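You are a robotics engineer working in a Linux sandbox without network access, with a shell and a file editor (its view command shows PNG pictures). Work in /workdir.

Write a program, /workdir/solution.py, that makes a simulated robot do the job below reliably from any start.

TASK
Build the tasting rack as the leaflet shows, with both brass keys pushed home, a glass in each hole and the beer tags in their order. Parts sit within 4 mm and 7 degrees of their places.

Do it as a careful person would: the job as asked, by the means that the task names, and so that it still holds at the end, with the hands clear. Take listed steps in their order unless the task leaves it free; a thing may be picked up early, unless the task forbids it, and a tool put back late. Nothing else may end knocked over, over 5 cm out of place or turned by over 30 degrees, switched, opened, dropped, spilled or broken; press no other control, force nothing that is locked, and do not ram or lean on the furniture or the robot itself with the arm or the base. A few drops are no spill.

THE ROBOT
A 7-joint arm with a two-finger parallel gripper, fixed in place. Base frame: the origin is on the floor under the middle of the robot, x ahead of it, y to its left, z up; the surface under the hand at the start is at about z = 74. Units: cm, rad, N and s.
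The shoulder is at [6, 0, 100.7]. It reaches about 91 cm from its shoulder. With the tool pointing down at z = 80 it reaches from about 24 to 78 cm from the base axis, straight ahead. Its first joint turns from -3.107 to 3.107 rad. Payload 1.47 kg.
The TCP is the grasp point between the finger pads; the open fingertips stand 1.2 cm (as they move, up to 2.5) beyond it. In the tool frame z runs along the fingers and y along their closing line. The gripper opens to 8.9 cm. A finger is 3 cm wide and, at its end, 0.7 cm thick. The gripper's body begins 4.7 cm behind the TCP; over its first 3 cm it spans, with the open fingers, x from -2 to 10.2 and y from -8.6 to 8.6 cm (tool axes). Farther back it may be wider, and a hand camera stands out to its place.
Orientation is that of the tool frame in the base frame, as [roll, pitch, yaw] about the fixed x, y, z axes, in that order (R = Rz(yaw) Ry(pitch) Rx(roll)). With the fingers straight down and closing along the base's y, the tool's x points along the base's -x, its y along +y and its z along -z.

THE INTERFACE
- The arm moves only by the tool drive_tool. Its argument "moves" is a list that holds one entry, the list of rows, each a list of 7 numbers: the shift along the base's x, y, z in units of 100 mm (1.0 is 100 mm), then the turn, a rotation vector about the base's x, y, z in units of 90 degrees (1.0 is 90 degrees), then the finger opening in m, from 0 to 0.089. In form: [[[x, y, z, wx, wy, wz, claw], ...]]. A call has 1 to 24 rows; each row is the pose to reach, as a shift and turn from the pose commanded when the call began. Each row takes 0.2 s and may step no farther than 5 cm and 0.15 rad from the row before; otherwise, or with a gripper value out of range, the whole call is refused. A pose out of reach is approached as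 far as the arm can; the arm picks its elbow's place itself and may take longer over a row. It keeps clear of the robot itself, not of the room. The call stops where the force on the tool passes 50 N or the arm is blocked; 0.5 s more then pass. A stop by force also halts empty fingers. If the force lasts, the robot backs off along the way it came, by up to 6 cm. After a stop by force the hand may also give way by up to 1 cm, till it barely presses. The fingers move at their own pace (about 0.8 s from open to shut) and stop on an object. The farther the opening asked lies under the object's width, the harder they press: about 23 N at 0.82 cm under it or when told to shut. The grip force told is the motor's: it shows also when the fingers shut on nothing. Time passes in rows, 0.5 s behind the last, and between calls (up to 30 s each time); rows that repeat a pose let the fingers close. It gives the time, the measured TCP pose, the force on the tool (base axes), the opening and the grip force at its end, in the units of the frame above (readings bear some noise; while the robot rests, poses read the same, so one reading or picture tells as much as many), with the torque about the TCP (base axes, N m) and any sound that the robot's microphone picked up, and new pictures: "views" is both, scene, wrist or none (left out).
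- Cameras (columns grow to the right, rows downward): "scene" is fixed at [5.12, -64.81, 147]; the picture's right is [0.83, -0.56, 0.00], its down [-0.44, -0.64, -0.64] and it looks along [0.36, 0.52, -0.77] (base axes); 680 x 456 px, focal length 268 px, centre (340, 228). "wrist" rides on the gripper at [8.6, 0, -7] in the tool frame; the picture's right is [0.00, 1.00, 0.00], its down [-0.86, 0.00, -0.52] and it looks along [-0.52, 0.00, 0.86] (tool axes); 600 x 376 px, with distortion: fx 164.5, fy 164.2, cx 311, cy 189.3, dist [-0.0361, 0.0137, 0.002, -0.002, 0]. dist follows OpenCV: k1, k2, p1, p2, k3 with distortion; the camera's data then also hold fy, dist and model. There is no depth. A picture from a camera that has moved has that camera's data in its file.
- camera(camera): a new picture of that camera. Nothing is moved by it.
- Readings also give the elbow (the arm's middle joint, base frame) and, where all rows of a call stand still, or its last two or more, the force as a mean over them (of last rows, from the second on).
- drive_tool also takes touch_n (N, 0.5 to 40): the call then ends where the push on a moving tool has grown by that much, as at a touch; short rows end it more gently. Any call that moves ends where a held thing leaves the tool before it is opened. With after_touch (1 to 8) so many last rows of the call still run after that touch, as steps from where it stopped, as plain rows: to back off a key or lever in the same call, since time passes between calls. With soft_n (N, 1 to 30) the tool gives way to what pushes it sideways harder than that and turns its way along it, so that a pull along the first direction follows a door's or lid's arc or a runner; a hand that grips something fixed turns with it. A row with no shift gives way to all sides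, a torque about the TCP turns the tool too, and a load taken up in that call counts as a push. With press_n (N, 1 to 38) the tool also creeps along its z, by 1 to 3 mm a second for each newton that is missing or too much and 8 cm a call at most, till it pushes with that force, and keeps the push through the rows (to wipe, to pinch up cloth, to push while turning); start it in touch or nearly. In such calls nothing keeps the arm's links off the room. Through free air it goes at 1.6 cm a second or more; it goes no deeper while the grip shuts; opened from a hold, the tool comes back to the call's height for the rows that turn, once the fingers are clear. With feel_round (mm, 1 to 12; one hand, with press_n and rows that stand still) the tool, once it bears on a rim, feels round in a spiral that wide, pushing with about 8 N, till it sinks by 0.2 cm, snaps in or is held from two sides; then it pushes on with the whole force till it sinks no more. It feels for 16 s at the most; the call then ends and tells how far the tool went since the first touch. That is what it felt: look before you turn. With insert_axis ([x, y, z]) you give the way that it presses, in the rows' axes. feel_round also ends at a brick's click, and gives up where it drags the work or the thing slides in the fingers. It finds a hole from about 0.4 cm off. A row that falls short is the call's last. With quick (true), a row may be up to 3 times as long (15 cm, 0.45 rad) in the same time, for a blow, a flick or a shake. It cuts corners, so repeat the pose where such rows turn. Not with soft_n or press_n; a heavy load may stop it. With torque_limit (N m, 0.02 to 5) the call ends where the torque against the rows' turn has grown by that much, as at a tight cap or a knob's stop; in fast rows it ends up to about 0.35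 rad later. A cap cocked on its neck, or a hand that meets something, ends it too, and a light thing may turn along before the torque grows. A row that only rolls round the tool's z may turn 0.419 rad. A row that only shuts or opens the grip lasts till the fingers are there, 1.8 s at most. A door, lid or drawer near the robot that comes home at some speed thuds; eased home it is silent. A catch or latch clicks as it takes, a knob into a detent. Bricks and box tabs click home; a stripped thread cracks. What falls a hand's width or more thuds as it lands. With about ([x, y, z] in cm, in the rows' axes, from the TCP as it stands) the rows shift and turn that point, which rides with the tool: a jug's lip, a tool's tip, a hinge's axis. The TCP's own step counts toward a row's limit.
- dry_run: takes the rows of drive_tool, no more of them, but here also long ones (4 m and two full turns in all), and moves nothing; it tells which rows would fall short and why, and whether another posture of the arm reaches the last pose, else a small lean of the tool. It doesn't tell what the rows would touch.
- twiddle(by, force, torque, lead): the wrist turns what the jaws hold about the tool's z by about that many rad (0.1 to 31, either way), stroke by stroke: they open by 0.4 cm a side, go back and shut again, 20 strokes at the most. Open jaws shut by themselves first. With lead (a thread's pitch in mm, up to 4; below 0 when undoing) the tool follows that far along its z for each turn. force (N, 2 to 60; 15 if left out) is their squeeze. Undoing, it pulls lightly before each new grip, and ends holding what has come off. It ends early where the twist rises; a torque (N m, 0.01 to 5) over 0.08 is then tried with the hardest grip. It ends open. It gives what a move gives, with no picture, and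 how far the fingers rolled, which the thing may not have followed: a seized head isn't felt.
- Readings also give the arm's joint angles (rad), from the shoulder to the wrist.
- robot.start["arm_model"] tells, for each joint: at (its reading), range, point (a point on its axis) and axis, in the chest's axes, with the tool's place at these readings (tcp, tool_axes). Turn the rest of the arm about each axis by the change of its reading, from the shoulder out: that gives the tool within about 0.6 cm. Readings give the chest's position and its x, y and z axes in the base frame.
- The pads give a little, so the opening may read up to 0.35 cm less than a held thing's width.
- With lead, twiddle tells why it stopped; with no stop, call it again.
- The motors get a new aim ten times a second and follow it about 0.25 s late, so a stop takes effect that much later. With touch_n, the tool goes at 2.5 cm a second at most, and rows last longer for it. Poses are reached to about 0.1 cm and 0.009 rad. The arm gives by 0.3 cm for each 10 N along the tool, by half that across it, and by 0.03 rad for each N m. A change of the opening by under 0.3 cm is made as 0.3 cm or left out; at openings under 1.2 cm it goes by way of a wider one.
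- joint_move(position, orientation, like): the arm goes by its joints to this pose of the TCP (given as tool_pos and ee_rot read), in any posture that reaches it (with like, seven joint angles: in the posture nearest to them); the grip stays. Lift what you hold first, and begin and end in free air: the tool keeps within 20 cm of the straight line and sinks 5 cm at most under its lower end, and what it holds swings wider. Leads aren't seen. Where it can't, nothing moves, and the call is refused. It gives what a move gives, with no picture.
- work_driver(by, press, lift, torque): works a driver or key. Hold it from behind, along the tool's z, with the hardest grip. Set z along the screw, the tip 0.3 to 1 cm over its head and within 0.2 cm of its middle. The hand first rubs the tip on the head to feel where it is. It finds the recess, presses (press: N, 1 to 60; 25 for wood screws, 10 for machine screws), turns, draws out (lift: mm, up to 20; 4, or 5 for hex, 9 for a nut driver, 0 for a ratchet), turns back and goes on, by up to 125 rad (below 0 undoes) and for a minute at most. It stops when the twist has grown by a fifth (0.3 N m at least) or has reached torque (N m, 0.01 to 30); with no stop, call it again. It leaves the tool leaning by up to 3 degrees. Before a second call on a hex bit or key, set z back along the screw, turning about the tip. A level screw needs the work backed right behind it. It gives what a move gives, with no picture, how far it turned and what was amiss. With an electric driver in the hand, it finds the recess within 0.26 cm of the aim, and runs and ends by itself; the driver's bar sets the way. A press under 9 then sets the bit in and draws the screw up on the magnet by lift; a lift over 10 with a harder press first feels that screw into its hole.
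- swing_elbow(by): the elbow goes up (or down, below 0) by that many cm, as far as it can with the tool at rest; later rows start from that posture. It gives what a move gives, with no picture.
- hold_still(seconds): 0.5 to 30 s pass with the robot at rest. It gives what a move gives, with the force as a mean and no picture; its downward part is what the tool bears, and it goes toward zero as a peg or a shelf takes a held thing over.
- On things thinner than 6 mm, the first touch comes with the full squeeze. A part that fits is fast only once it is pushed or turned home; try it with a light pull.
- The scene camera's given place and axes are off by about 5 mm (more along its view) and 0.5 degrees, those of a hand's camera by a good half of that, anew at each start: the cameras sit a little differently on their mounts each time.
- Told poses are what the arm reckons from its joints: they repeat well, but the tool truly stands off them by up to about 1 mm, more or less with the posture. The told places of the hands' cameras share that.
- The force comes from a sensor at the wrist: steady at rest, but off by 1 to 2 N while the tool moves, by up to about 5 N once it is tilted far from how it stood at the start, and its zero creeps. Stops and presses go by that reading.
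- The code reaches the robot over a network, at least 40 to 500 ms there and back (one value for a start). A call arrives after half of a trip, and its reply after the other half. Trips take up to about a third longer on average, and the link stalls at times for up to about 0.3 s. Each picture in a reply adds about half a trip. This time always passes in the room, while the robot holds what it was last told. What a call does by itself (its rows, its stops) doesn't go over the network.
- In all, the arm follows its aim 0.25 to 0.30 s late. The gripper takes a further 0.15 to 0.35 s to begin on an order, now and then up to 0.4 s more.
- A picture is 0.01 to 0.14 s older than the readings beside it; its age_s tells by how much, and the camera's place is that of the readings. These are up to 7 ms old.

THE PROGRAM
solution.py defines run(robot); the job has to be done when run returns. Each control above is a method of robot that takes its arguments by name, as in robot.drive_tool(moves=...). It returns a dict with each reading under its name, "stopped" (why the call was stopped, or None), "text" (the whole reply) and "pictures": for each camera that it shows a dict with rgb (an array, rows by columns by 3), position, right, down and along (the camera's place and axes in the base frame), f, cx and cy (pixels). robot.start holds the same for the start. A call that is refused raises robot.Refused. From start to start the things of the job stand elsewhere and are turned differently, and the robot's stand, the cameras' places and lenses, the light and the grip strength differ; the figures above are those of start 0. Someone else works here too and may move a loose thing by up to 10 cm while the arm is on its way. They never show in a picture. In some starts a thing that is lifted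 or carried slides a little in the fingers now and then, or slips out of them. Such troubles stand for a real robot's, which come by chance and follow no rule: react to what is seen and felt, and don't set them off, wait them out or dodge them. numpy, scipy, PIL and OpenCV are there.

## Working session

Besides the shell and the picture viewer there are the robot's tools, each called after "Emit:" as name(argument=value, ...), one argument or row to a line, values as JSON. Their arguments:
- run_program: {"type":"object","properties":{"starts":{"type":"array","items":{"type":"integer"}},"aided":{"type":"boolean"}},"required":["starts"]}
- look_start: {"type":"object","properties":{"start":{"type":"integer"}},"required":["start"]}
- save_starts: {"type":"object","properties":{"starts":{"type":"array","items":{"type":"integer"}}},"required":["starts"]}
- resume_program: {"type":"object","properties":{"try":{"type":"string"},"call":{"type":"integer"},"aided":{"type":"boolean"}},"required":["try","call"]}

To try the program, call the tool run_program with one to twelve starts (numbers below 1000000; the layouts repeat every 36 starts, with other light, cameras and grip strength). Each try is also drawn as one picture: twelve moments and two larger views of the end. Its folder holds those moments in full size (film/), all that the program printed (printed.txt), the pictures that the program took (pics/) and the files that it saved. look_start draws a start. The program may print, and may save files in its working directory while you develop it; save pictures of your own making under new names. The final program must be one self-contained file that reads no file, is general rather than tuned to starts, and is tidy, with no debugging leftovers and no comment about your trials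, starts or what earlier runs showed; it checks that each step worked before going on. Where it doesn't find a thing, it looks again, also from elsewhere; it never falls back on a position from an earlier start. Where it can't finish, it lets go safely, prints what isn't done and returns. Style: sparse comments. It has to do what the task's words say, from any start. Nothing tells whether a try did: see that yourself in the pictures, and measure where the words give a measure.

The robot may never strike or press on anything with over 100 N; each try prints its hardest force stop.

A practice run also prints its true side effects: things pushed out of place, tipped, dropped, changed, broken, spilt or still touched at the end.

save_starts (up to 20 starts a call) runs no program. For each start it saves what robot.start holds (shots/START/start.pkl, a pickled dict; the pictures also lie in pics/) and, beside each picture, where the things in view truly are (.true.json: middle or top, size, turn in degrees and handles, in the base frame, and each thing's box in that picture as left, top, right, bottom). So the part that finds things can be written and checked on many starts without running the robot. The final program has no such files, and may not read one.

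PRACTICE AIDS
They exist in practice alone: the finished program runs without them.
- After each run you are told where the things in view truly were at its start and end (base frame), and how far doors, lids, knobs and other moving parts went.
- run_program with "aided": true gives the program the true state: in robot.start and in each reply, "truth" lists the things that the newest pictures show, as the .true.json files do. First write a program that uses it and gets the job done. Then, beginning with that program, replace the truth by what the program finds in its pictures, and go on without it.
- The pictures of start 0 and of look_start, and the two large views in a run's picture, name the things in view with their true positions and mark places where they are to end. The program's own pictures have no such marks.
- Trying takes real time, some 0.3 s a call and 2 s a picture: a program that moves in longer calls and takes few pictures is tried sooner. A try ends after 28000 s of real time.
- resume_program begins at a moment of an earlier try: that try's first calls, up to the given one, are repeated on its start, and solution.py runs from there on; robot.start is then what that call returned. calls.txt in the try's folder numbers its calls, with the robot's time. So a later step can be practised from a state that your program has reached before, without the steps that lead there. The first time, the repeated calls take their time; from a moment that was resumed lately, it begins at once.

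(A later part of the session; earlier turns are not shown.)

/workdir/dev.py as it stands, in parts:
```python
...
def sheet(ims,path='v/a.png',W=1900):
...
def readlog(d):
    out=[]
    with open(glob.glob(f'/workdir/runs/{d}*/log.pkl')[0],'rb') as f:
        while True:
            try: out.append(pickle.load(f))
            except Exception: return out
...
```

```bash
cd /workdir && cat src/c_fit.py src/d_kin.py src/e_arm.py
```

```text
class Shape:
    """A part as sampled edges, each with its two faces, and as boxes that hide what is behind."""

    def __init__(self, step):
        self.step, self.rows, self.boxes = step, [], []

    def edge(self, a, b, n1, n2, w1, w2, rim=0.12):
        a, b = np.array(a, float), np.array(b, float)
        length = norm(b - a)
        rim = min(rim, length / 3)
        count = max(2, int(length / self.step))
        for s in np.linspace(rim, length - rim, count):
            self.rows.append([*(a + (b - a) * s / length), *unit(b - a), *n1, *n2, w1, w2])
        return self

    def box(self, lo, hi, skip=(), solid=True):
        """skip names the faces whose edges are left out, such as 'z-'."""
        ends = np.array([lo, hi], float)
        size = ends[1] - ends[0]
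        for k, i, j in ((0, 1, 2), (1, 0, 2), (2, 0, 1)):
            for si, sj in itertools.product((0, 1), repeat=2):
                if "xyz"[i] + "-+"[si] in skip or "xyz"[j] + "-+"[sj] in skip:
                    continue
                a, b = ends.copy()
                a[i] = b[i] = ends[si, i]
                a[j] = b[j] = ends[sj, j]
                self.edge(a, b, np.eye(3)[i] * (2 * si - 1), np.eye(3)[j] * (2 * sj - 1), size[j], size[i])
        if solid:
            self.boxes.append(ends)
        return self

    def slot(self, x, y, z, dx, dy):
        for s in (-1, 1):
            self.edge((x - dx / 2, y + s * dy / 2, z), (x + dx / 2, y + s * dy / 2, z), Z, Z, 9, 9)
            self.edge((x + s * dx / 2, y - dy / 2, z), (x + s * dx / 2, y + dy / 2, z), Z, Z, 9, 9)
        return self

    def ring(self, x, y, z, r):
        for a in np.linspace(0, 2 * np.pi, int(2 * np.pi * r / self.step), endpoint=False):
            c, s = np.cos(a), np.sin(a)
            self.rows.append([x + r * c, y + r * s, z, -s, c, 0, *Z, *Z, 9, 9])
        return self

    def done(self):
        self.P, self.T, self.N1, self.N2, self.W = np.split(np.array(self.rows), [3, 6, 9, 12], axis=1)
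        return self


def hidden(P, solids):
    """Which points lie behind one of the (pose, box) solids; all in the camera's frame."""
    out = np.zeros(len(P), bool)
    for T, (lo, hi) in solids:
        back = inv(T)
        eye = back[:3, 3]
        d = apply(back, P) - eye
        d[np.abs(d) < 1e-9] = 1e-9
        a, b = (lo - eye) / d, (hi - eye) / d
        enter, leave = np.minimum(a, b).max(1), np.maximum(a, b).min(1)
        out |= (enter < np.minimum(leave, 1)) & (leave > 0)
    return out


def solids_of(shape, T, grow=0.0):
    return [(T, box + np.array([[-grow], [grow]])) for box in shape.boxes]


class View:
    """One picture. told is the camera's pose as the robot gives it."""

    def __init__(self, pic, width=None):
        self.rgb = np.asarray(pic["rgb"], np.float32)
        self.told = frame(pic["position"], Rotation.from_matrix(
            np.array([pic["right"], pic["down"], pic["along"]]).T).as_matrix())
        self.f = np.array([pic["f"], pic.get("fy", pic["f"])])
        self.c = np.array([pic["cx"], pic["cy"]]) + PIXEL_SHIFT
        self.dist = np.array(pic.get("dist", np.zeros(5)), float)
        self.free = np.ones(self.rgb.shape[:2], np.uint8)
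        self.on_hand = width is not None
        if self.on_hand:
            self.mask_hand(width)

    def pixels(self, P):
        z = np.maximum(P[:, 2], 0.05)
        x, y = np.clip(P[:, 0] / z, -3, 3), np.clip(P[:, 1] / z, -3, 3)
        k1, k2, p1, p2, k3 = self.dist
        r2 = x * x + y * y
        g = 1 + r2 * (k1 + r2 * (k2 + r2 * k3))
        return self.c + self.f * np.stack([x * g + 2 * p1 * x * y + p2 * (r2 + 2 * x * x),
                                           y * g + p1 * (r2 + 2 * y * y) + 2 * p2 * x * y], -1)

    def rays(self, uv):
        K = np.array([[self.f[0], 0, self.c[0]], [0, self.f[1], self.c[1]], [0, 0, 1]])
        xy = cv2.undistortPointsIter(np.asarray(uv, float).reshape(-1, 1, 2), K, self.dist, None, None, (3, 30, 1e-8))
        return unit(np.c_[xy.reshape(-1, 2), np.ones(len(xy))])

    def mask_hand(self, width):
        for corners in hand_outline(width):
            uv = self.pixels(apply(inv(MOUNT), corners))
            cv2.fillConvexPoly(self.free, cv2.convexHull(np.round(uv).astype(np.int32)), 0)

    def shows(self, uv, margin=3):
        h, w = self.free.shape
        u, v = np.round(uv).astype(int).T
        inside = (u >= margin) & (u < w - margin) & (v >= margin) & (v < h - margin)
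        return inside & (self.free[np.clip(v, 0, h - 1), np.clip(u, 0, w - 1)] > 0)

    def sample(self, uv, image=None):
        uv = uv.astype(np.float32)
        return cv2.remap(self.rgb if image is None else image, uv[..., 0], uv[..., 1],
                         cv2.INTER_CUBIC, borderMode=cv2.BORDER_REPLICATE)


def visible_edges(view, shape, T, solids, masked=True):
    """The edge samples that should show clearly: their indices, pixels and image normals."""
    P, R = apply(T, shape.P), T[:3, :3]
    sight = unit(P)
    facing = np.stack([-(sight * (n @ R.T)).sum(1) for n in (shape.N1, shape.N2)], 1)
    breadth = facing * shape.W * view.f[0] / norm(P)[:, None]
    sliver = (breadth > 0.4) & (breadth < 2.5)
    uv = view.pixels(P)
    along = view.pixels(P + 0.01 * shape.T @ R.T) - uv
    ok = (breadth.max(1) > 2.5) & ~sliver.any(1) & (sight[:, 2] > 0.42)
    ok &= norm(along) > 0.002 * view.f[0] / norm(P)
    ok &= view.shows(uv) if masked else (uv > 3).all(1) & (uv < np.array(view.free.shape[::-1]) - 4).all(1)
    idx = np.flatnonzero(ok)
    idx = idx[~hidden(P[idx], solids_of(shape, T, -0.03) + solids)]
    along = unit(along[idx])
    return idx, uv[idx], np.c_[-along[:, 1], along[:, 0]]


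def seek_edges(view, uv, normal, reach):
    """How far along each normal the likeliest edge lies, and its contrast."""
    s = np.arange(-reach - 1.5, reach + 1.51, 0.25)
    side = np.c_[normal[:, 1], -normal[:, 0]]
    line = uv[:, None] + s[None, :, None] * normal[:, None]
    profile = sum(view.sample(line + k * side[:, None]) for k in (-1, 0, 1)) / 3
    level = profile.mean(2)
    slope = norm(profile[:, 6:] - profile[:, :-6]) / np.sqrt(40 + level.mean(1, keepdims=True))
    s = s[3:-3]
    peak = (slope[:, 1:-1] >= slope[:, :-2]) & (slope[:, 1:-1] > slope[:, 2:])
    score = peak * np.sqrt(slope[:, 1:-1]) * np.exp(-0.5 * (s[1:-1] / (0.8 * reach + 0.5)) ** 2)
    k, rows = score.argmax(1) + 1, np.arange(len(uv))
    a, b, c = (slope[rows, k + d] for d in (-1, 0, 1))
    offset = s[k] + 0.125 * (a - c) / np.minimum(a - 2 * b + c, -1e-6)
    return offset, b * (score.max(1) > 0)


class Sight:
    """A shape in a view; place maps the unknowns to its pose in the camera's frame."""

    def __init__(self, view, shape, place, solids=(), masked=True):
        self.view, self.shape, self.place, self.solids, self.masked = view, shape, place, list(solids), masked


class Fit:
    """Least squares of model edges against picture edges, with a prior of the given spread about zero."""

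    def __init__(self, sights, spread, reaches=(5, 3, 2, 1.5, 1.5), x=None):
        self.sights, self.spread = sights, np.array(spread, float)
        self.x = np.zeros(len(spread)) if x is None else np.array(x, float)
        for reach in reaches:
            self.step(reach)

    def step(self, reach):
        J, r, w, self.detail = [np.zeros((0, len(self.x)))], [[]], [[]], []
        for s in self.sights:
            T = s.place(self.x)
            idx, uv, normal = visible_edges(s.view, s.shape, T, s.solids, s.masked)
            if not len(idx):
                continue
            offset, contrast = seek_edges(s.view, uv, normal, reach)
            jac = np.zeros((len(idx), len(self.x)))
            for k, d in enumerate(np.eye(len(self.x)) * 1e-4):
                moved = s.place(self.x + d)
                if not np.array_equal(moved, T):
                    jac[:, k] = ((s.view.pixels(apply(moved, s.shape.P[idx])) - uv) * normal).sum(1) / 1e-4
            J.append(jac)
            r.append(offset)
            w.append(np.clip((contrast - 0.5) / 2.0, 0, 1))
            self.detail.append((s, idx, uv, normal, offset, w[-1]))
        J, r, w = np.vstack(J), np.concatenate(r), np.concatenate(w)
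        prior, dx = 1 / self.spread ** 2, np.zeros(len(self.x))
        for scale in np.geomspace(reach, max(0.35, reach / 5), 6):
            weight = w / (1 + ((r - J @ dx) / scale) ** 2) ** 2
            self.information = (J.T * weight) @ J + np.diag(prior)
            dx = np.linalg.solve(self.information, (J.T * weight) @ r - prior * self.x)
        self.x = self.x + dx
        self.matches = int(((np.abs(r - J @ dx) < 0.7) & (w > 0.1)).sum())
        self.share = self.matches / max(len(r), 1)
        self.error = np.sqrt(np.diag(np.linalg.inv(self.information)))


class Kinematics:
    """The arm's joints, for telling what is in reach with the elbow up."""

    def __init__(self, start):
        model = start["arm_model"]
        chest = frame(start["chest position"], np.array(start["chest axes"]).T)
        self.at, self.range = np.array(model["at"]), np.array(model["range"])
        self.points = apply(chest, model["point"])
        self.axes = unit(np.array(model["axis"]) @ chest[:3, :3].T)
        self.tool = chest @ frame(model["tcp"], Rotation.from_matrix(np.array(model["tool_axes"]).T).as_matrix())
        self.shoulder = self.points[1]

    def forward(self, q):
        T, points, axes = np.eye(4), np.zeros((7, 3)), np.zeros((7, 3))
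        for k in range(7):
            points[k], axes[k] = apply(T, self.points[k]), T[:3, :3] @ self.axes[k]
            R = turn(self.axes[k] * (q[k] - self.at[k]))
            T = T @ frame(self.points[k] - R @ self.points[k], R)
        return T @ self.tool, points, axes

    def bearing(self, p):
        return np.arctan2(p[1] - self.shoulder[1], p[0] - self.shoulder[0])

    def distance(self, p):
        return norm(np.asarray(p)[:2] - self.shoulder[:2])

    def solve(self, goal):
        """Joint angles that reach the pose with room to spare, or None."""
        heading = self.bearing(goal[:3, 3] - 20 * goal[:3, 2])
        q = np.array([heading, 0.5, 0, 1.8, 0, 0.8, wrap(heading - yaw_of(goal))])
        use = [0, 1, 3, 4, 5, 6]
        for _ in range(30):
            T, points, axes = self.forward(q)
            miss = np.r_[(goal - T)[:3, 3] / 30, turn_of(goal @ inv(T))]
            if norm(miss) < 1e-3:
                q[6] = wrap(q[6])
                roomy = (q > self.range[:, 0] + 0.08).all() and (q < self.range[:, 1] - 0.08).all()
                return q if roomy and q[5] > 0.1 and q[3] > 0.6 else None
            J = np.r_[np.cross(axes, T[:3, 3] - points).T / 30, axes.T][:, use]
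            dq = J.T @ np.linalg.solve(J @ J.T + 2e-3 * np.eye(6), miss)
            q[use] += dq / max(1, np.abs(dq).max() / 0.4)
        return None

DOWN = np.diag([1.0, -1, -1])
MAX_WIDTH = 8.9


class Trouble(Exception):
    """A step did not work out."""


def downward(pos, heading, lean=0.0):
    """Tool pose with the camera on the heading's side and the fingers leaning that way."""
    return frame(pos, turn(Z * heading) @ turn(-Y * lean) @ DOWN)


def between(A, B, s):
    return frame(A[:3, 3] + s * (B - A)[:3, 3], turn(s * turn_of(B @ inv(A))) @ A[:3, :3])


def gap(A, B):
    return norm((A - B)[:3, 3]), norm(turn_of(A @ inv(B)))


class Arm:
    """Moves by absolute poses. aim is the commanded pose, tool the measured one."""

    def __init__(self, robot):
        self.robot, self.joints = robot, Kinematics(robot.start)
        self.note(robot.start)
        self.aim, self.aim_known, self.opening = self.tool, False, min(self.width, MAX_WIDTH)

    def note(self, reply):
        self.reply, self.stopped, self.width = reply, reply["stopped"], reply["gripper_width"]
        self.tool = frame(reply["tool_pos"], Rotation.from_euler("xyz", reply["ee_rot"]).as_matrix())
        self.force, self.angles = np.array(reply["wrist_force"]), np.array(reply["joint angles"])

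    def drive(self, poses, opening=None, **options):
        """Runs through the poses; tells whether it got to the last one."""
        if opening is not None:
            self.opening = float(np.clip(opening, 0, MAX_WIDTH))
        for first in range(0, len(poses), 24):
            part, start = poses[first:first + 24], self.aim
            rows = [[*(T - start)[:3, 3] / 10, *turn_of(T @ inv(start)) / (np.pi / 2), self.opening / 100] for T in part]
            self.note(self.robot.drive_tool(moves=[np.array(rows).tolist()], **options))
            self.aim = part[-1]
            if self.stopped:
                line = [between(a, b, s) for a, b in zip([start] + part, part) for s in np.linspace(0, 1, 21)]
                self.aim = min(line, key=lambda T: np.dot(gap(T, self.tool), (1, 10)))
            off = gap(self.aim, self.tool)
            if off[0] > 0.6 or off[1] > 0.05 or "press_n" in options or "soft_n" in options:
                self.aim, self.aim_known = self.tool, False
            if self.stopped or off[0] > 1.5:
                return False
        return True

    def move(self, goal, step=4.0, opening=None, wait=0, **options):
        far, angle = gap(self.aim, goal)
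        count = int(max(1, np.ceil(far / step), np.ceil(angle / 0.14)))
        poses = [between(self.aim, goal, k / count) for k in range(1, count + 1)]
        return self.drive(poses + [goal] * wait, opening, **options)

    def shift(self, d, step=4.0, **options):
        return self.move(shifted(self.aim, d), step, **options)

    def grip(self, opening):
        self.drive([self.aim], opening)

    def settle(self, goal):
        """Goes to a pose by the joints, which puts the elbow up and fixes the commanded pose."""
        angles = self.joints.solve(goal)
        if angles is None:
            return False
        try:
            self.note(self.robot.joint_move(position=goal[:3, 3].tolist(), like=angles.tolist(),
                                            orientation=Rotation.from_matrix(goal[:3, :3]).as_euler("xyz").tolist()))
        except self.robot.Refused:
            return False
        self.aim_known = not self.stopped
        self.aim = goal if self.aim_known else self.tool
        return self.aim_known

    def picture(self, camera="wrist"):
        return View(self.robot.camera(camera=camera)["pictures"][camera], self.width if camera == "wrist" else None)
```

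```bash
cd /workdir && cat dev.py devlog.py tab.py util.py; cat t4.py | head -70; nproc; free -g
```

```text
import json,pickle,glob,os,sys
for _f in ('a_base','b_parts','c_fit','d_kin'):
    exec(open(f'/workdir/src/{_f}.py').read())
def loadpic(path):
    c=json.load(open(path+'.json')); c['rgb']=cv2.imread(path+'.png')[:,:,::-1].copy(); return c
def draw(fit,zoom=3,crop=True,only=None):
    ims={}
    for s,idx,uv,n,off,w in fit.detail:
        if id(s.view) not in ims:
            im=s.view.rgb[:,:,::-1].astype(np.uint8).copy()
            cs,_=cv2.findContours(1-s.view.free,cv2.RETR_LIST,cv2.CHAIN_APPROX_NONE); cv2.drawContours(im,cs,-1,(255,0,255),1)
            ims[id(s.view)]=[cv2.resize(im,None,fx=zoom,fy=zoom,interpolation=cv2.INTER_CUBIC),[]]
        im,pts=ims[id(s.view)]
        for p,o,ww in zip(uv,off,w):
            q=(p+.5)*zoom-.5; pts.append(q)
            cv2.circle(im,tuple(np.round(q*16).astype(int)),12,(0,255,0) if abs(o)<.7 and ww>.1 else (0,0,255),-1,cv2.LINE_AA,4)
    out=[]
    for im,pts in ims.values():
        if crop:
            lo=np.maximum(np.min(pts,0)-15*zoom,0).astype(int); hi=(np.max(pts,0)+15*zoom).astype(int); im=im[lo[1]:hi[1],lo[0]:hi[0]]
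        out.append(im)
    return out
def sheet(ims,path='v/a.png',W=1900):
    rows=[];cur=[];w=0
    for im in ims:
        im=im[:,:W]
        if w+im.shape[1]>W: rows.append(cur);cur=[];w=0
        cur.append(im);w+=im.shape[1]
    rows.append(cur)
    R=[]
    for r in rows:
        h=max(i.shape[0] for i in r); x=np.hstack([np.pad(i,((0,h-i.shape[0]),(0,0),(0,0))) for i in r]); R.append(x)
    W=max(x.shape[1] for x in R)
    cv2.imwrite('/workdir/'+path,np.vstack([np.pad(x,((0,0),(0,W-x.shape[1]),(0,0))) for x in R]))
np.set_printoptions(precision=3,suppress=True,linewidth=170)
def readlog(d):
    out=[]
    with open(glob.glob(f'/workdir/runs/{d}*/log.pkl')[0],'rb') as f:
        while True:
            try: out.append(pickle.load(f))
            except Exception: return out
def tool_of(o): return frame(o['tool_pos'],Rotation.from_euler('xyz',o['ee_rot']).as_matrix())


class Logged:
    def __init__(self, robot):
        import time
        self.r, self.start, self.Refused, self.log, self.n = robot, robot.start, robot.Refused, [], 0
        self.f = open("log.pkl", "wb")
        self.put("start", {}, robot.start, 0)

    def put(self, name, kw, out, dt):
        import pickle
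        pickle.dump((self.n, name, kw, out, dt), self.f)
        self.f.flush()

    def __getattr__(self, name):
        import time
        def call(**kw):
            t = time.time()
            out = getattr(self.r, name)(**kw)
            self.n += 1
            self.put(name, kw, out, time.time() - t)
            return out
        return call
import json,pickle,numpy as np
def truth(s):
    T={}; seen=set()
    for c in ('scene','wrist'):
        for t in json.load(open(f'shots/{s}/pics/000_{c}.true.json'))['things']:
            k=(t['name'],tuple(t['centre']))
            if k in seen: continue
            seen.add(k); T.setdefault(t['name'],[]).append(t)
    return T
if __name__=='__main__':
  for s in range(36):
    d=pickle.load(open(f'shots/{s}/start.pkl','rb'))
    T=truth(s)
    f=lambda t:'(%.0f,%.0f|%.0f)'%(t['centre'][0],t['centre'][1],t['yaw'])
    r=lambda t:np.hypot(t['centre'][0]-6,t['centre'][1])
    g=np.array([t['centre'][:2] for t in T['flight glass']]); 
    dg=min(np.linalg.norm(g[i]-g[j]) for i in range(len(g)) for j in range(i))
    dk=min(np.linalg.norm(a-np.array(k['centre'][:2])) for a in g for k in T['brass key'])
    tags=[n for n in T if 'tag' in n]; l=np.array(T['rack leg'][0]['centre'][:2]); y=np.radians(T['rack leg'][0]['yaw']); ax=np.array([-np.sin(y),np.cos(y)])
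    order=''.join(n[:2] for n in sorted(tags,key=lambda n:np.array(T[n][0]['centre'][:2])@ax))
    print(s,'pad',f(T['flight paddle'][0]),'deck',f(T['glass deck'][0]),'leg',*[f(t) for t in T['rack leg']],'key',*[f(t) for t in T['brass key']],'rmax glass %.0f key %.0f leg %.0f tag %.0f'%(max(map(r,T['flight glass'])),max(map(r,T['brass key'])),max(map(r,T['rack leg'])),max(r(T[n][0]) for n in tags)),'dg %.1f dk %.1f'%(dg,dk),order,len(g),T['flight paddle'][0]['size'],T['flight paddle'][0]['foot_top_z'][0])
import json,pickle,numpy as np,cv2
def load(path):
    c=json.load(open(path+'.json')); c['rgb']=cv2.imread(path+'.png')[:,:,::-1].copy()
    for k in ('position','right','down','along'): c[k]=np.array(c[k],float)
    return c
def ray(c,uv):
    K=np.array([[c['f'],0,c['cx']],[0,c.get('fy',c['f']),c['cy']],[0,0,1]])
    d=np.array(c.get('dist',[0,0,0,0,0]),float)
    n=cv2.undistortPointsIter(np.array(uv,float).reshape(-1,1,2),K,d,None,None,(3,50,1e-9)).reshape(-1,2)
    r=n[:,:1]*c['right']+n[:,1:]*c['down']+c['along']
    return r/np.linalg.norm(r,axis=1,keepdims=True)
def onz(c,uv,z):
    r=ray(c,uv); return c['position']+r*((z-c['position'][2])/r[:,2:3])
def proj(c,P):
    P=np.array(P,float).reshape(-1,3)-c['position']
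    z=P@c['along']; x=P@c['right']/z; y=P@c['down']/z
    k1,k2,p1,p2,k3=c.get('dist',[0]*5); r2=x*x+y*y; g=1+k1*r2+k2*r2*r2
    return np.c_[c['cx']+c['f']*(x*g+2*p1*x*y+p2*(r2+2*x*x)),c['cy']+c.get('fy',c['f'])*(y*g+p1*(r2+2*y*y)+2*p2*x*y)]
def tri(cs,uvs):
    A=np.zeros((3,3));b=np.zeros(3)
    for c,uv in zip(cs,uvs):
        r=ray(c,uv)[0]; M=np.eye(3)-np.outer(r,r); A+=M;b+=M@c['position']
    return np.linalg.solve(A,b)
def rect(c,o,u,v,ur,vr,s=40,grid=True):
    us=np.arange(ur[0],ur[1],1/s); vs=np.arange(vr[1],vr[0],-1/s)
    U,V=np.meshgrid(us,vs)
    P=np.array(o)+U.reshape(-1,1)*np.array(u)+V.reshape(-1,1)*np.array(v)
    q=proj(c,P).astype(np.float32).reshape(U.shape+(2,))
    im=cv2.remap(c['rgb'][:,:,::-1],q[...,0],q[...,1],cv2.INTER_CUBIC)
    if grid:
        for a in range(int(np.ceil(ur[0])),int(ur[1])+1):
            x=int(round((a-ur[0])*s)); cv2.putText(im,str(a),(x-6,12),0,0.4,(0,0,255),1)
            for b in range(int(np.ceil(vr[0])),int(vr[1])+1):
                y=int(round((vr[1]-b)*s)); cv2.drawMarker(im,(x,y),(0,255,0),0,5)
        for b in range(int(np.ceil(vr[0])),int(vr[1])+1):
            cv2.putText(im,str(b),(2,int((vr[1]-b)*s)+4),0,0.4,(0,0,255),1)
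    return im
def ax(deg):
    a=np.radians(deg); return np.array([np.cos(a),np.sin(a),0]),np.array([-np.sin(a),np.cos(a),0])
exec(open('dev.py').read())
def paddle():
    s=Shape(0.6)
    s.box((-19.6,-6,-2.1),(19.6,6,0),skip=('z-',)); s.step=.25
    for k in (-1,1): s.slot(k*17.4,2,0,1.3,3.7)
    for k in range(-2,3): s.slot(k*6.2,-4.4,0,4.7,.8)
    return s.done()
P=paddle()
for run in ('007_start8','007_start44'):
    L=readlog(run); print(run,sum(l[4] for l in L))
    Tp=flat(53.6,-7.2,76.1,np.radians(-91))@frame((-3.3,0,0))
    cmd=frame((48,-4,95),np.diag([1.,-1,-1])); rows=[]
    for n,name,kw,o,dt in L[2:]:
        r=np.array(kw['moves'][0][-1]); cmd=frame(cmd[:3,3]+r[:3]*10,turn(r[3:6]*np.pi/2)@cmd[:3,:3])
        v=View(o['pictures']['wrist'],o['gripper_width'])
        f=Fit([Sight(v,P,lambda x:inv(v.told@nudge(x))@Tp)],[1]*3+[.05]*3)
        tv=v.told@nudge(f.x)@inv(MOUNT); tc=v.told@inv(MOUNT); tt=tool_of(o)
        e=lambda T:np.r_[(T-cmd)[:3,3]*10,turn_of(T@inv(cmd))*1000]
        rows.append(np.r_[r[:3]*100,r[3:6]*np.pi/2*1000,e(tv),e(tc),e(tt)])
    A=np.array(rows); print("mean",A[:,6:].mean(0).reshape(3,6)); A[:,6:]-=A[:,6:].mean(0)
    np.set_printoptions(precision=1,formatter={'float':lambda x:'%5.1f'%x})
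    if run.endswith("44"):
      for a in A[16:]: print(a[:6],a[12:18])
    print('std vis-cmd',A[:,6:12].std(0)*10,'\nvis-cam',(A[:,6:12]-A[:,12:18]).std(0)*10,'\nvis-tool',(A[:,6:12]-A[:,18:24]).std(0)*10,'\ncam-tool',(A[:,12:18]-A[:,18:24]).std(0)*10)
2
               total        used        free      shared  buff/cache   available
Mem:               3           0           3           0           0           3
Swap:              0           0           0
```

View /workdir/start0/pics/000_scene.png

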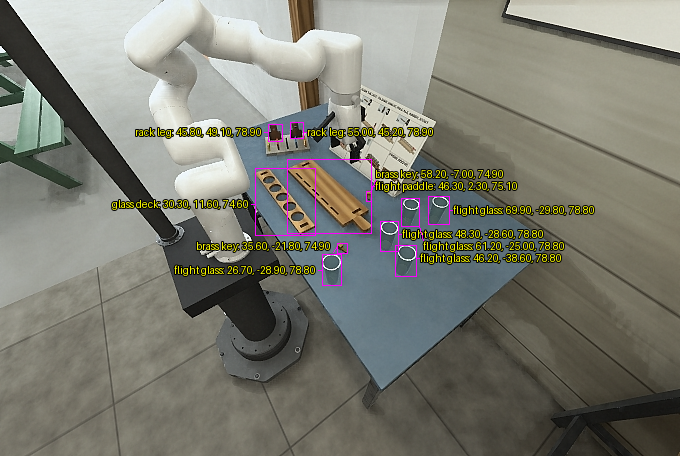

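```bash
cd /workdir && cat solution.py | tail -50; cat t1.py | head -30; python3 -c "
exec(open('dev.py').read())
L=readlog('008_start0')
for n,name,kw,o,dt in L: print(n,name,list(o.get('pictures',{}).keys()), o.get('tool_pos'), o.get('time_s'))
print(L[0][3]['truth'])
ims=[]
for n,name,kw,o,dt in L:
    for k,p in o.get('pictures',{}).items():
        ims.append(np.array(p['rgb'])[:,:,::-1].copy())
sheet(ims)
"
```

```text
            return False
        try:
            self.note(self.robot.joint_move(position=goal[:3, 3].tolist(), like=angles.tolist(),
                                            orientation=Rotation.from_matrix(goal[:3, :3]).as_euler("xyz").tolist()))
        except self.robot.Refused:
            return False
        self.aim_known = not self.stopped
        self.aim = goal if self.aim_known else self.tool
        return self.aim_known

    def picture(self, camera="wrist"):
        return View(self.robot.camera(camera=camera)["pictures"][camera], self.width if camera == "wrist" else None)


class Logged:
    def __init__(self, robot):
        import time
        self.r, self.start, self.Refused, self.log, self.n = robot, robot.start, robot.Refused, [], 0
        self.f = open("log.pkl", "wb")
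        self.put("start", {}, robot.start, 0)

    def put(self, name, kw, out, dt):
        import pickle
        pickle.dump((self.n, name, kw, out, dt), self.f)
        self.f.flush()

    def __getattr__(self, name):
        import time
        def call(**kw):
            t = time.time()
            out = getattr(self.r, name)(**kw)
            self.n += 1
            self.put(name, kw, out, time.time() - t)
            return out
        return call
def run(robot):
    robot=Logged(robot); arm=Arm(robot)
    def post(b,r,z=104): return downward(arm.joints.shoulder*[1,1,0]+[r*np.cos(b),r*np.sin(b),z],b,0.55)
    tr=robot.start['truth']; tr=tr['things'] if isinstance(tr,dict) else tr
    pad=[t for t in tr if t['name']=='flight paddle'][0]
    c=np.array(pad['centre']); b=arm.joints.bearing(c); r=arm.joints.distance(c)
    print(arm.settle(post(np.clip(arm.joints.bearing(arm.tool[:3,3]),-.4,.4),42,108)),arm.angles); arm.picture(); arm.picture('scene')
    for db,rr in ((.6,50),(0,34),(-.5,56),(-.9,38)):
        print(arm.settle(post(b+db,rr)),arm.angles); arm.picture()
    p=arm.joints.shoulder*[1,1,0]+[(r-8)*np.cos(b),(r-8)*np.sin(b),0]
    arm.settle(downward(p+Z*98,b)); arm.move(downward(p+Z*90,b)); arm.picture()
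    for path in ((1,2),(1,0,-1,-2)):
        a0=yaw_of(arm.aim); n=int(abs(wrap(b+path[-1]-a0) if len(path)==2 else 4)/.4)+1
        s=0 if len(path)==2 else 2
        arm.drive([downward(p+Z*90,b+s+(path[-1]-s)*k/n) for k in range(1,n+1)]); print(arm.stopped,arm.angles); arm.picture()
exec(open('dev.py').read())
from scipy.optimize import least_squares
np.set_printoptions(precision=3,suppress=True,linewidth=160)
def paddle(d):
    L,W,H,lx,ly,sx,sy,tp,ty,tx,tw=d
    s=Shape(0.2); s.step=0.6
    s.box((-L/2,-W/2,-H),(L/2,W/2,0),skip=('z-',)); s.step=.25
    for k in (-1,1): s.slot(k*lx,ly,0,sx,sy)
    for k in range(-2,3): s.slot(k*tp,ty,0,tx,tw)
    return s
def deck(d):
    L,W,lx,sx,sy,tp,r=d
    s=Shape(.6); s.box((-L/2,-W/2,-1.2),(L/2,W/2,0),skip=('z-',)); s.step=.25
    for k in (-1,1): s.slot(k*lx,0,0,sx,sy)
    s.step=.5
    for k in range(-2,3): s.ring(k*tp,0,0,r)
    return s
dp=np.array([39.2,12,2.1,17.4,2.1,1.3,3.7,6.2,-4.3,4.7,.8]); dd=np.array([39.6,6,17.4,1.34,3.1,6.2,2.44])
fs=sorted(glob.glob('runs/005_start0/pics/*wrist.png'))
V=[View(loadpic(f[:-4]),8.89) for f in fs]
V=[V[i] for i in (0,1,2,3,4,5,6,8,9,10,11)]
Tp=flat(46.3,2.3,76.1,np.radians(-88))@frame((-3.3,0,0)); Td=flat(30.3,11.6,75.2,np.radians(-91))
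P,D=paddle(dp).done(),deck(dd).done()
def mk(v,T,o): return lambda x: inv(v.told@nudge(x[:6]))@T@flat(*x[o:o+4])
S=[Sight(v,P,mk(v,Tp,6)) for v in V]+[Sight(v,D,mk(v,Td,10)) for v in V]
f=Fit(S,[.3]*3+[.006]*3+[1,1,.3,.1]*2)
print(f.x,f.share,f.matches); print(f.error)
for s,idx,uv,n,off,w in f.detail: print(len(idx),np.round(np.median(np.abs(off[w>.1])),2),end=' | ')
print()
# dimension fit, free pose per view
0 start ['scene', 'wrist'] [45.56, -8.36, 101.02] 0.0
1 joint_move [] [47.08, -8.67, 108.02] 3.4
2 camera ['wrist'] None None
3 camera ['scene'] None None
4 joint_move [] [45.62, 30.43, 104.03] 6.2
5 camera ['wrist'] None None
6 joint_move [] [39.95, 1.76, 103.99] 7.8
7 camera ['wrist'] None None
8 joint_move [] [56.62, -23.85, 104.02] 10.4
9 camera ['wrist'] None None
10 camera ['wrist'] None None
11 joint_move [] [38.39, 1.78, 97.97] 12.9
12 drive_tool [] [38.27, 1.83, 90.03] 14.7
13 camera ['wrist'] None None
14 drive_tool [] [38.31, 1.85, 90.04] 16.6
15 camera ['wrist'] None None
16 drive_tool [] [38.31, 1.84, 89.94] 19.5
17 camera ['wrist'] None None
[{'name': 'flight paddle', 'centre': [46.3, 2.3, 75.1], 'size': [45.8, 12.0, 2.1], 'yaw': -88.0, 'tilt': 0, 'foot_top_z': [74.0, 76.1]}, {'name': 'rack leg', 'centre': [45.8, 49.1, 78.9], 'size': [1.2, 5.6, 8.6], 'yaw': -113.0, 'tilt': 0, 'foot_top_z': [74.5, 83.2]}, {'name': 'brass key', 'centre': [58.2, -7.0, 74.9], 'size': [3.5, 1.4, 1.9], 'yaw': 56.0, 'tilt': 0, 'foot_top_z': [74.0, 75.9]}, {'name': 'rack leg', 'centre': [55.0, 45.2, 78.9], 'size': [1.2, 5.6, 8.6], 'yaw': -113.0, 'tilt': 0, 'foot_top_z': [74.5, 83.2]}, {'name': 'brass key', 'centre': [35.6, -21.8, 74.9], 'size': [3.5, 1.4, 1.9], 'yaw': 105.0, 'tilt': 0, 'foot_top_z': [74.0, 75.9]}, {'name': 'glass deck', 'centre': [30.3, 11.6, 74.6], 'size':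 [39.6, 6.0, 1.2], 'yaw': -91.0, 'tilt': 0, 'foot_top_z': [74.0, 75.2]}, {'name': 'flight glass', 'centre': [46.2, -38.6, 78.8], 'size': [5.2, 5.2, 9.5], 'yaw': -157.0, 'tilt': 0, 'foot_top_z': [74.0, 83.5]}, {'name': 'pilsner tag', 'centre': [51.6, 39.0, 76.6], 'size': [4.6, 0.7, 4.2], 'yaw': -113.0, 'tilt': 0, 'foot_top_z': [74.5, 78.7]}, {'name': 'flight glass', 'centre': [26.7, -28.9, 78.8], 'size': [5.2, 5.2, 9.5], 'yaw': 7.0, 'tilt': 0, 'foot_top_z': [74.0, 83.5]}, {'name': 'wheat tag', 'centre': [40.0, 43.9, 76.6], 'size': [4.6, 0.7, 4.2], 'yaw': -113.0, 'tilt': 0, 'foot_top_z': [74.5, 78.7]}, {'name': 'flight glass', 'centre': [48.3, -28.6, 78.8], 'size': [5.2, 5.2, 9.5], 'yaw': -18.0, 'tilt': 0, 'foot_top_z': [74.0, 83.5]}, {'name': 'pale ale tag', 'centre': [55.4, 37.4, 76.6], 'size': [4.6, 0.7, 4.2], 'yaw': -113.0, 'tilt': 0, 'foot_top_z': [74.5, 78.7]}, {'name': 'flight glass', 'centre': [69.9, -29.8, 78.8], 'size': [5.2, 5.2, 9.5], 'yaw': -89.0, 'tilt': 0, 'foot_top_z': [74.0, 83.5]}, {'name': 'amber tag', 'centre': [43.8, 42.3, 76.6], 'size': [4.6, 0.7, 4.2], 'yaw': -113.0, 'tilt': 0, 'foot_top_z': [74.5, 78.7]}, {'name': 'flight glass', 'centre': [61.2, -25.0, 78.8], 'size': [5.2, 5.2, 9.5], 'yaw': 139.0, 'tilt': 0, 'foot_top_z': [74.0, 83.5]}, {'name': 'stout tag', 'centre': [47.7, 40.7, 76.6], 'size': [4.6, 0.7, 4.2], 'yaw': -113.0, 'tilt': 0, 'foot_top_z': [74.5, 78.7]}]
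```

View /workdir/v/a.png

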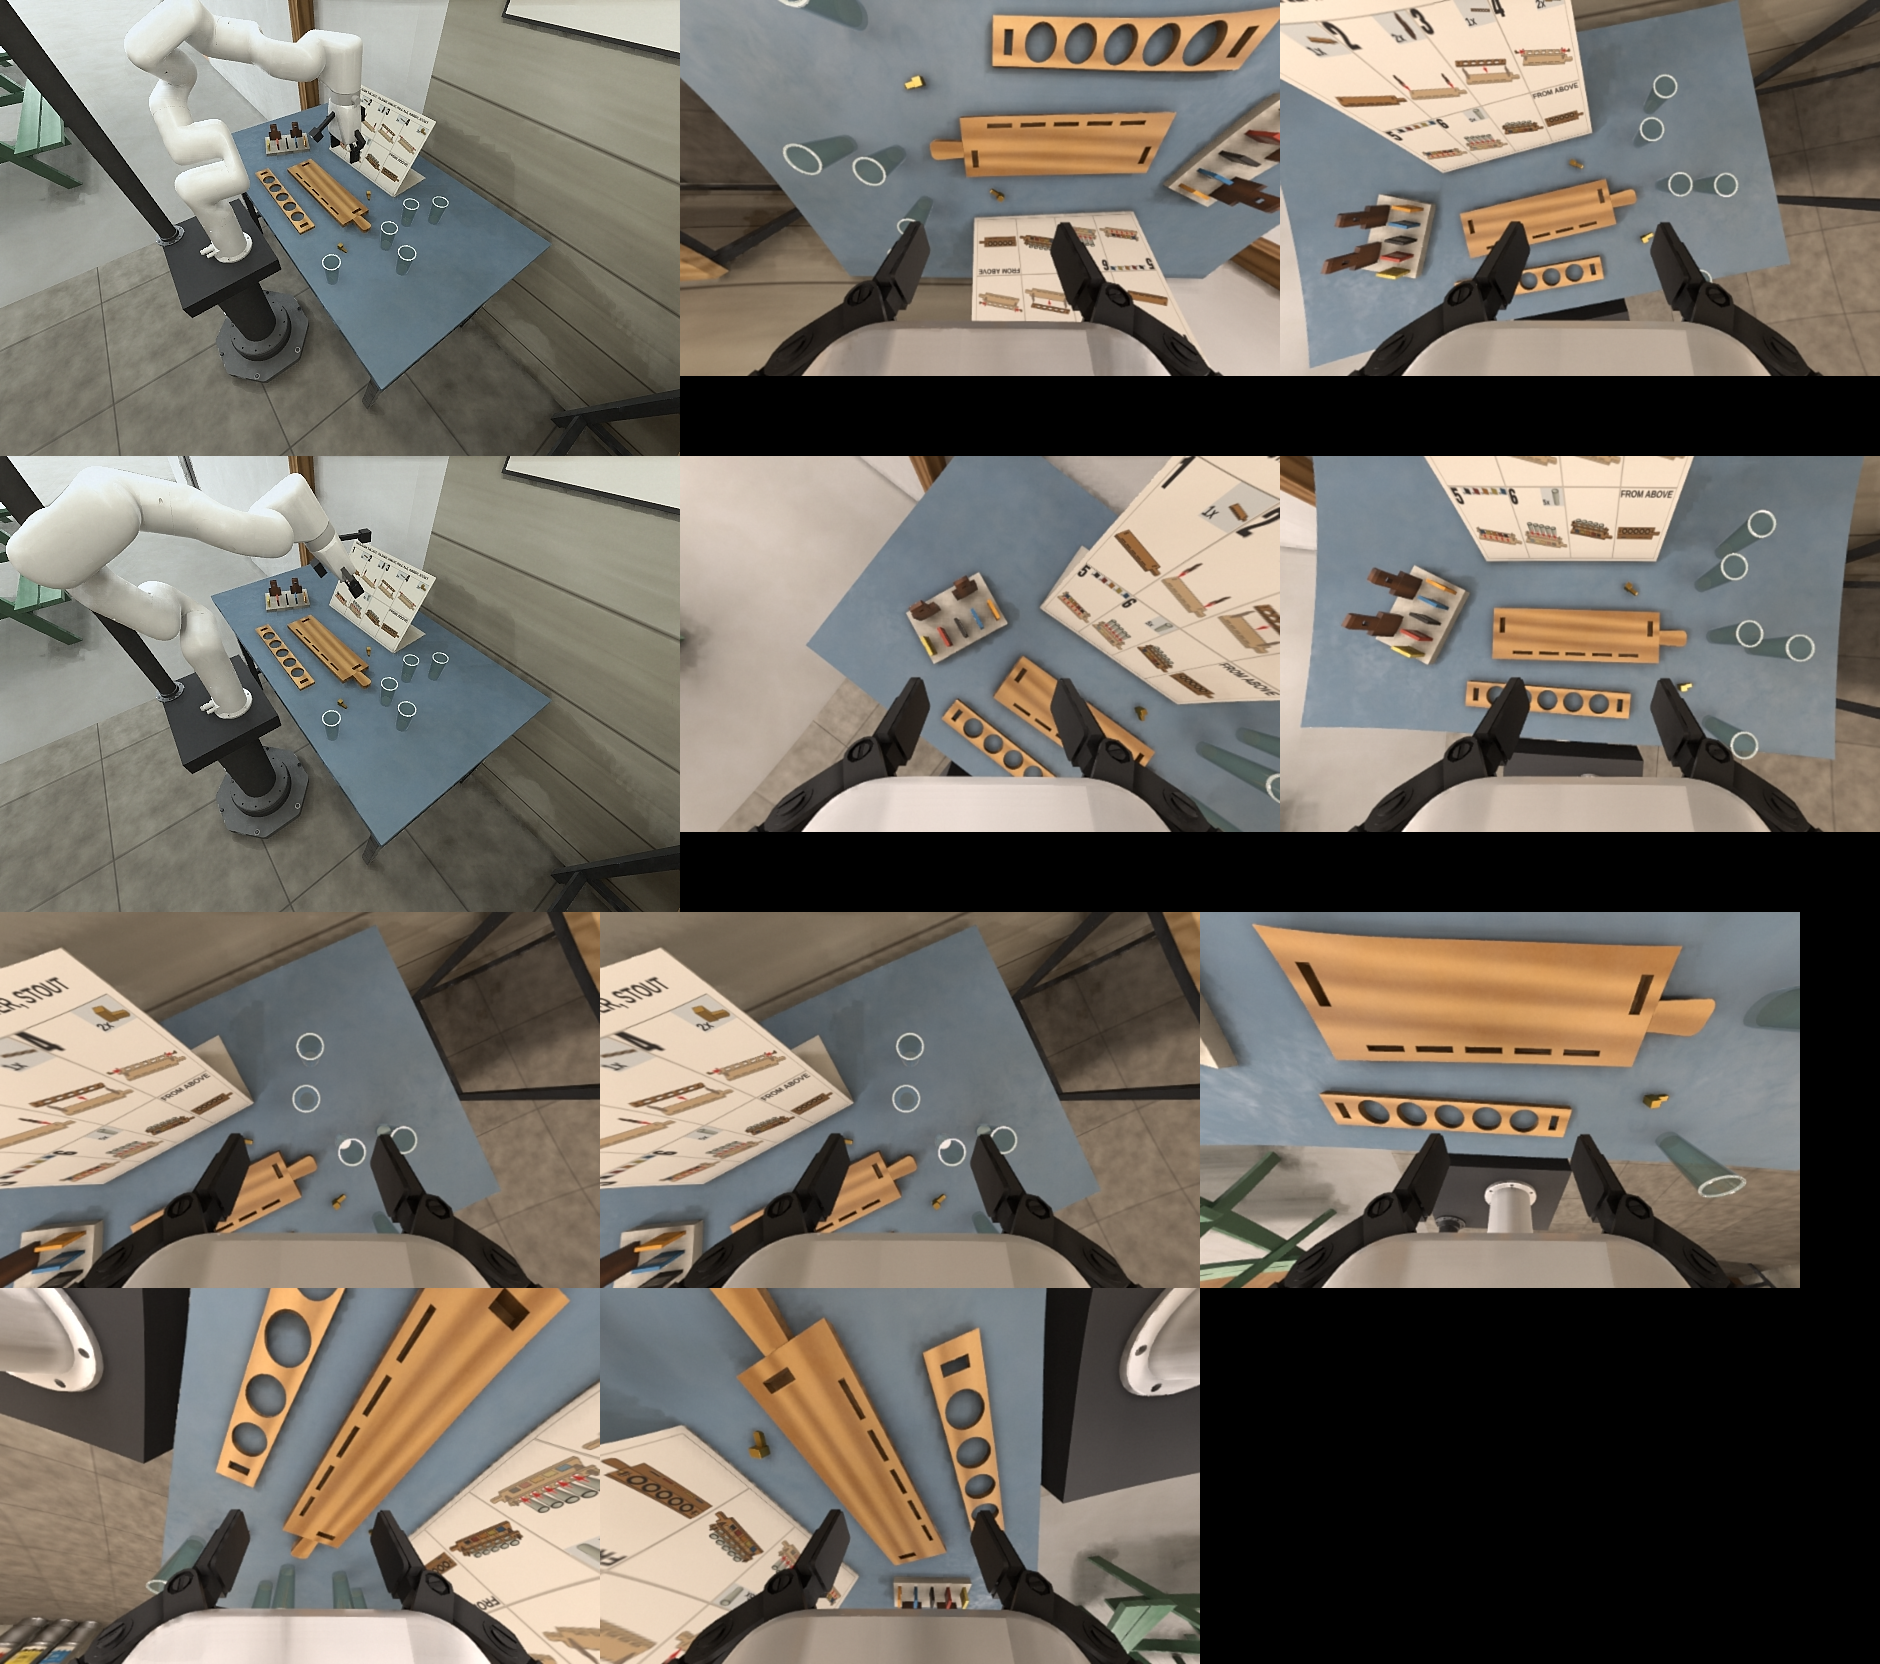

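```bash
cd /workdir && ls -la --time-style=full-iso runs/ | tail -20; ls runs/008_start0; stat -c '%y %n' runs/008_start*/log.pkl; cat t2.py t3.py | head -90
```

```text
drwxr-xr-x 20 agent agent 4096 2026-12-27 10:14:32.110059001 +0000 .
drwxr-xr-x  8 agent agent 4096 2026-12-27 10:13:25.702059647 +0000 ..
drwxr-xr-x  3 agent agent 4096 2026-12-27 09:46:51.842075141 +0000 002_start1
drwxr-xr-x  4 agent agent 4096 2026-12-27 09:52:23.366071918 +0000 004_start0
drwxr-xr-x  4 agent agent 4096 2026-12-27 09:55:03.142070365 +0000 005_start0
drwxr-xr-x  4 agent agent 4096 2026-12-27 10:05:22.406064345 +0000 006_start8
drwxr-xr-x  4 agent agent 4096 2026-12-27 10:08:02.402062790 +0000 007_start44
drwxr-xr-x  4 agent agent 4096 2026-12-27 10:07:55.702062855 +0000 007_start8
drwxr-xr-x  4 agent agent 4096 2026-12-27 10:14:24.242059078 +0000 008_start0
drwxr-xr-x  4 agent agent 4096 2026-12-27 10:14:44.630058880 +0000 008_start1
drwxr-xr-x  4 agent agent 4096 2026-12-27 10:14:26.454059056 +0000 008_start14
drwxr-xr-x  4 agent agent 4096 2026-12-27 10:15:02.706058704 +0000 008_start15
drwxr-xr-x  4 agent agent 4096 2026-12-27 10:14:24.458059076 +0000 008_start16
drwxr-xr-x  4 agent agent 4096 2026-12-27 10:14:43.922058886 +0000 008_start17
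drwxr-xr-x  4 agent agent 4096 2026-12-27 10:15:00.058058730 +0000 008_start18
drwxr-xr-x  4 agent agent 4096 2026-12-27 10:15:01.762058713 +0000 008_start2
drwxr-xr-x  4 agent agent 4096 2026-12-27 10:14:24.618059074 +0000 008_start29
drwxr-xr-x  4 agent agent 4096 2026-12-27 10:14:44.542058880 +0000 008_start5
drwxr-xr-x  4 agent agent 4096 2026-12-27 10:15:00.002058730 +0000 008_start6
drwxr-xr-x  4 agent agent 4096 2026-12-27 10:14:47.194058855 +0000 008_start9
calls.txt
film
film.png
log.pkl
pics
printed.txt
solution.py
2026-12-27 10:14:16.850059150 +0000 runs/008_start0/log.pkl
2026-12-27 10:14:38.550058939 +0000 runs/008_start1/log.pkl
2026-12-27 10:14:19.606059123 +0000 runs/008_start14/log.pkl
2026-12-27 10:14:57.306058756 +0000 runs/008_start15/log.pkl
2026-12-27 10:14:17.710059141 +0000 runs/008_start16/log.pkl
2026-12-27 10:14:37.594058948 +0000 runs/008_start17/log.pkl
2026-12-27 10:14:54.606058783 +0000 runs/008_start18/log.pkl
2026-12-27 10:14:56.250058767 +0000 runs/008_start2/log.pkl
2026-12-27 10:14:17.054059148 +0000 runs/008_start29/log.pkl
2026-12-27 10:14:38.414439690 +0000 runs/008_start5/log.pkl
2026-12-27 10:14:54.390058785 +0000 runs/008_start6/log.pkl
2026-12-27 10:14:41.510058910 +0000 runs/008_start9/log.pkl
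exec(open('dev.py').read())
import time
d=pickle.load(open('shots/8/start.pkl','rb')); K=Kinematics(d)
DOWN=np.diag([1.,-1,-1])
for r in (22,30,40,60,68,70,71,72,73):
    t=time.time(); print(r,K.solve(frame((6+r,0,80),DOWN)),time.time()-t)
for tilt in (10,20,30,40,50):
    for z in (76.5,82):
        print(tilt,z,max(r for r in np.arange(60,92,.5) if K.solve(frame((6+r,0,z),turn(-Y*np.radians(tilt))@DOWN)) is not None),end=' | ')
print(K.solve(frame((40,30,80),turn(Z*1.0)@DOWN)))
print(d['pictures']['scene']['along'],d['pictures']['scene']['down'],d['pictures']['scene']['right'])
exec(open('dev.py').read())
L=readlog('006'); aim=None
for n,name,kw,o,dt in L:
    if name=='joint_move': aim=frame(kw['position'],Rotation.from_euler('xyz',kw['orientation']).as_matrix()); t=tool_of(o)
    if name=='drive_tool':
        r=np.array(kw['moves'][0][-1]); aim=frame(aim[:3,3]+r[:3]*10,turn(r[3:6]*np.pi/2)@aim[:3,:3]); t=tool_of(o)
    if name=='camera' and kw['camera']=='wrist' and n not in (29,58) and n<60:
        c=View(o['pictures']['wrist']).told@inv(MOUNT); e=lambda T:np.round(np.r_[(T-aim)[:3,3]*10,turn_of(T@inv(aim))*1000],1)
        print(n,e(c),e(t))
```

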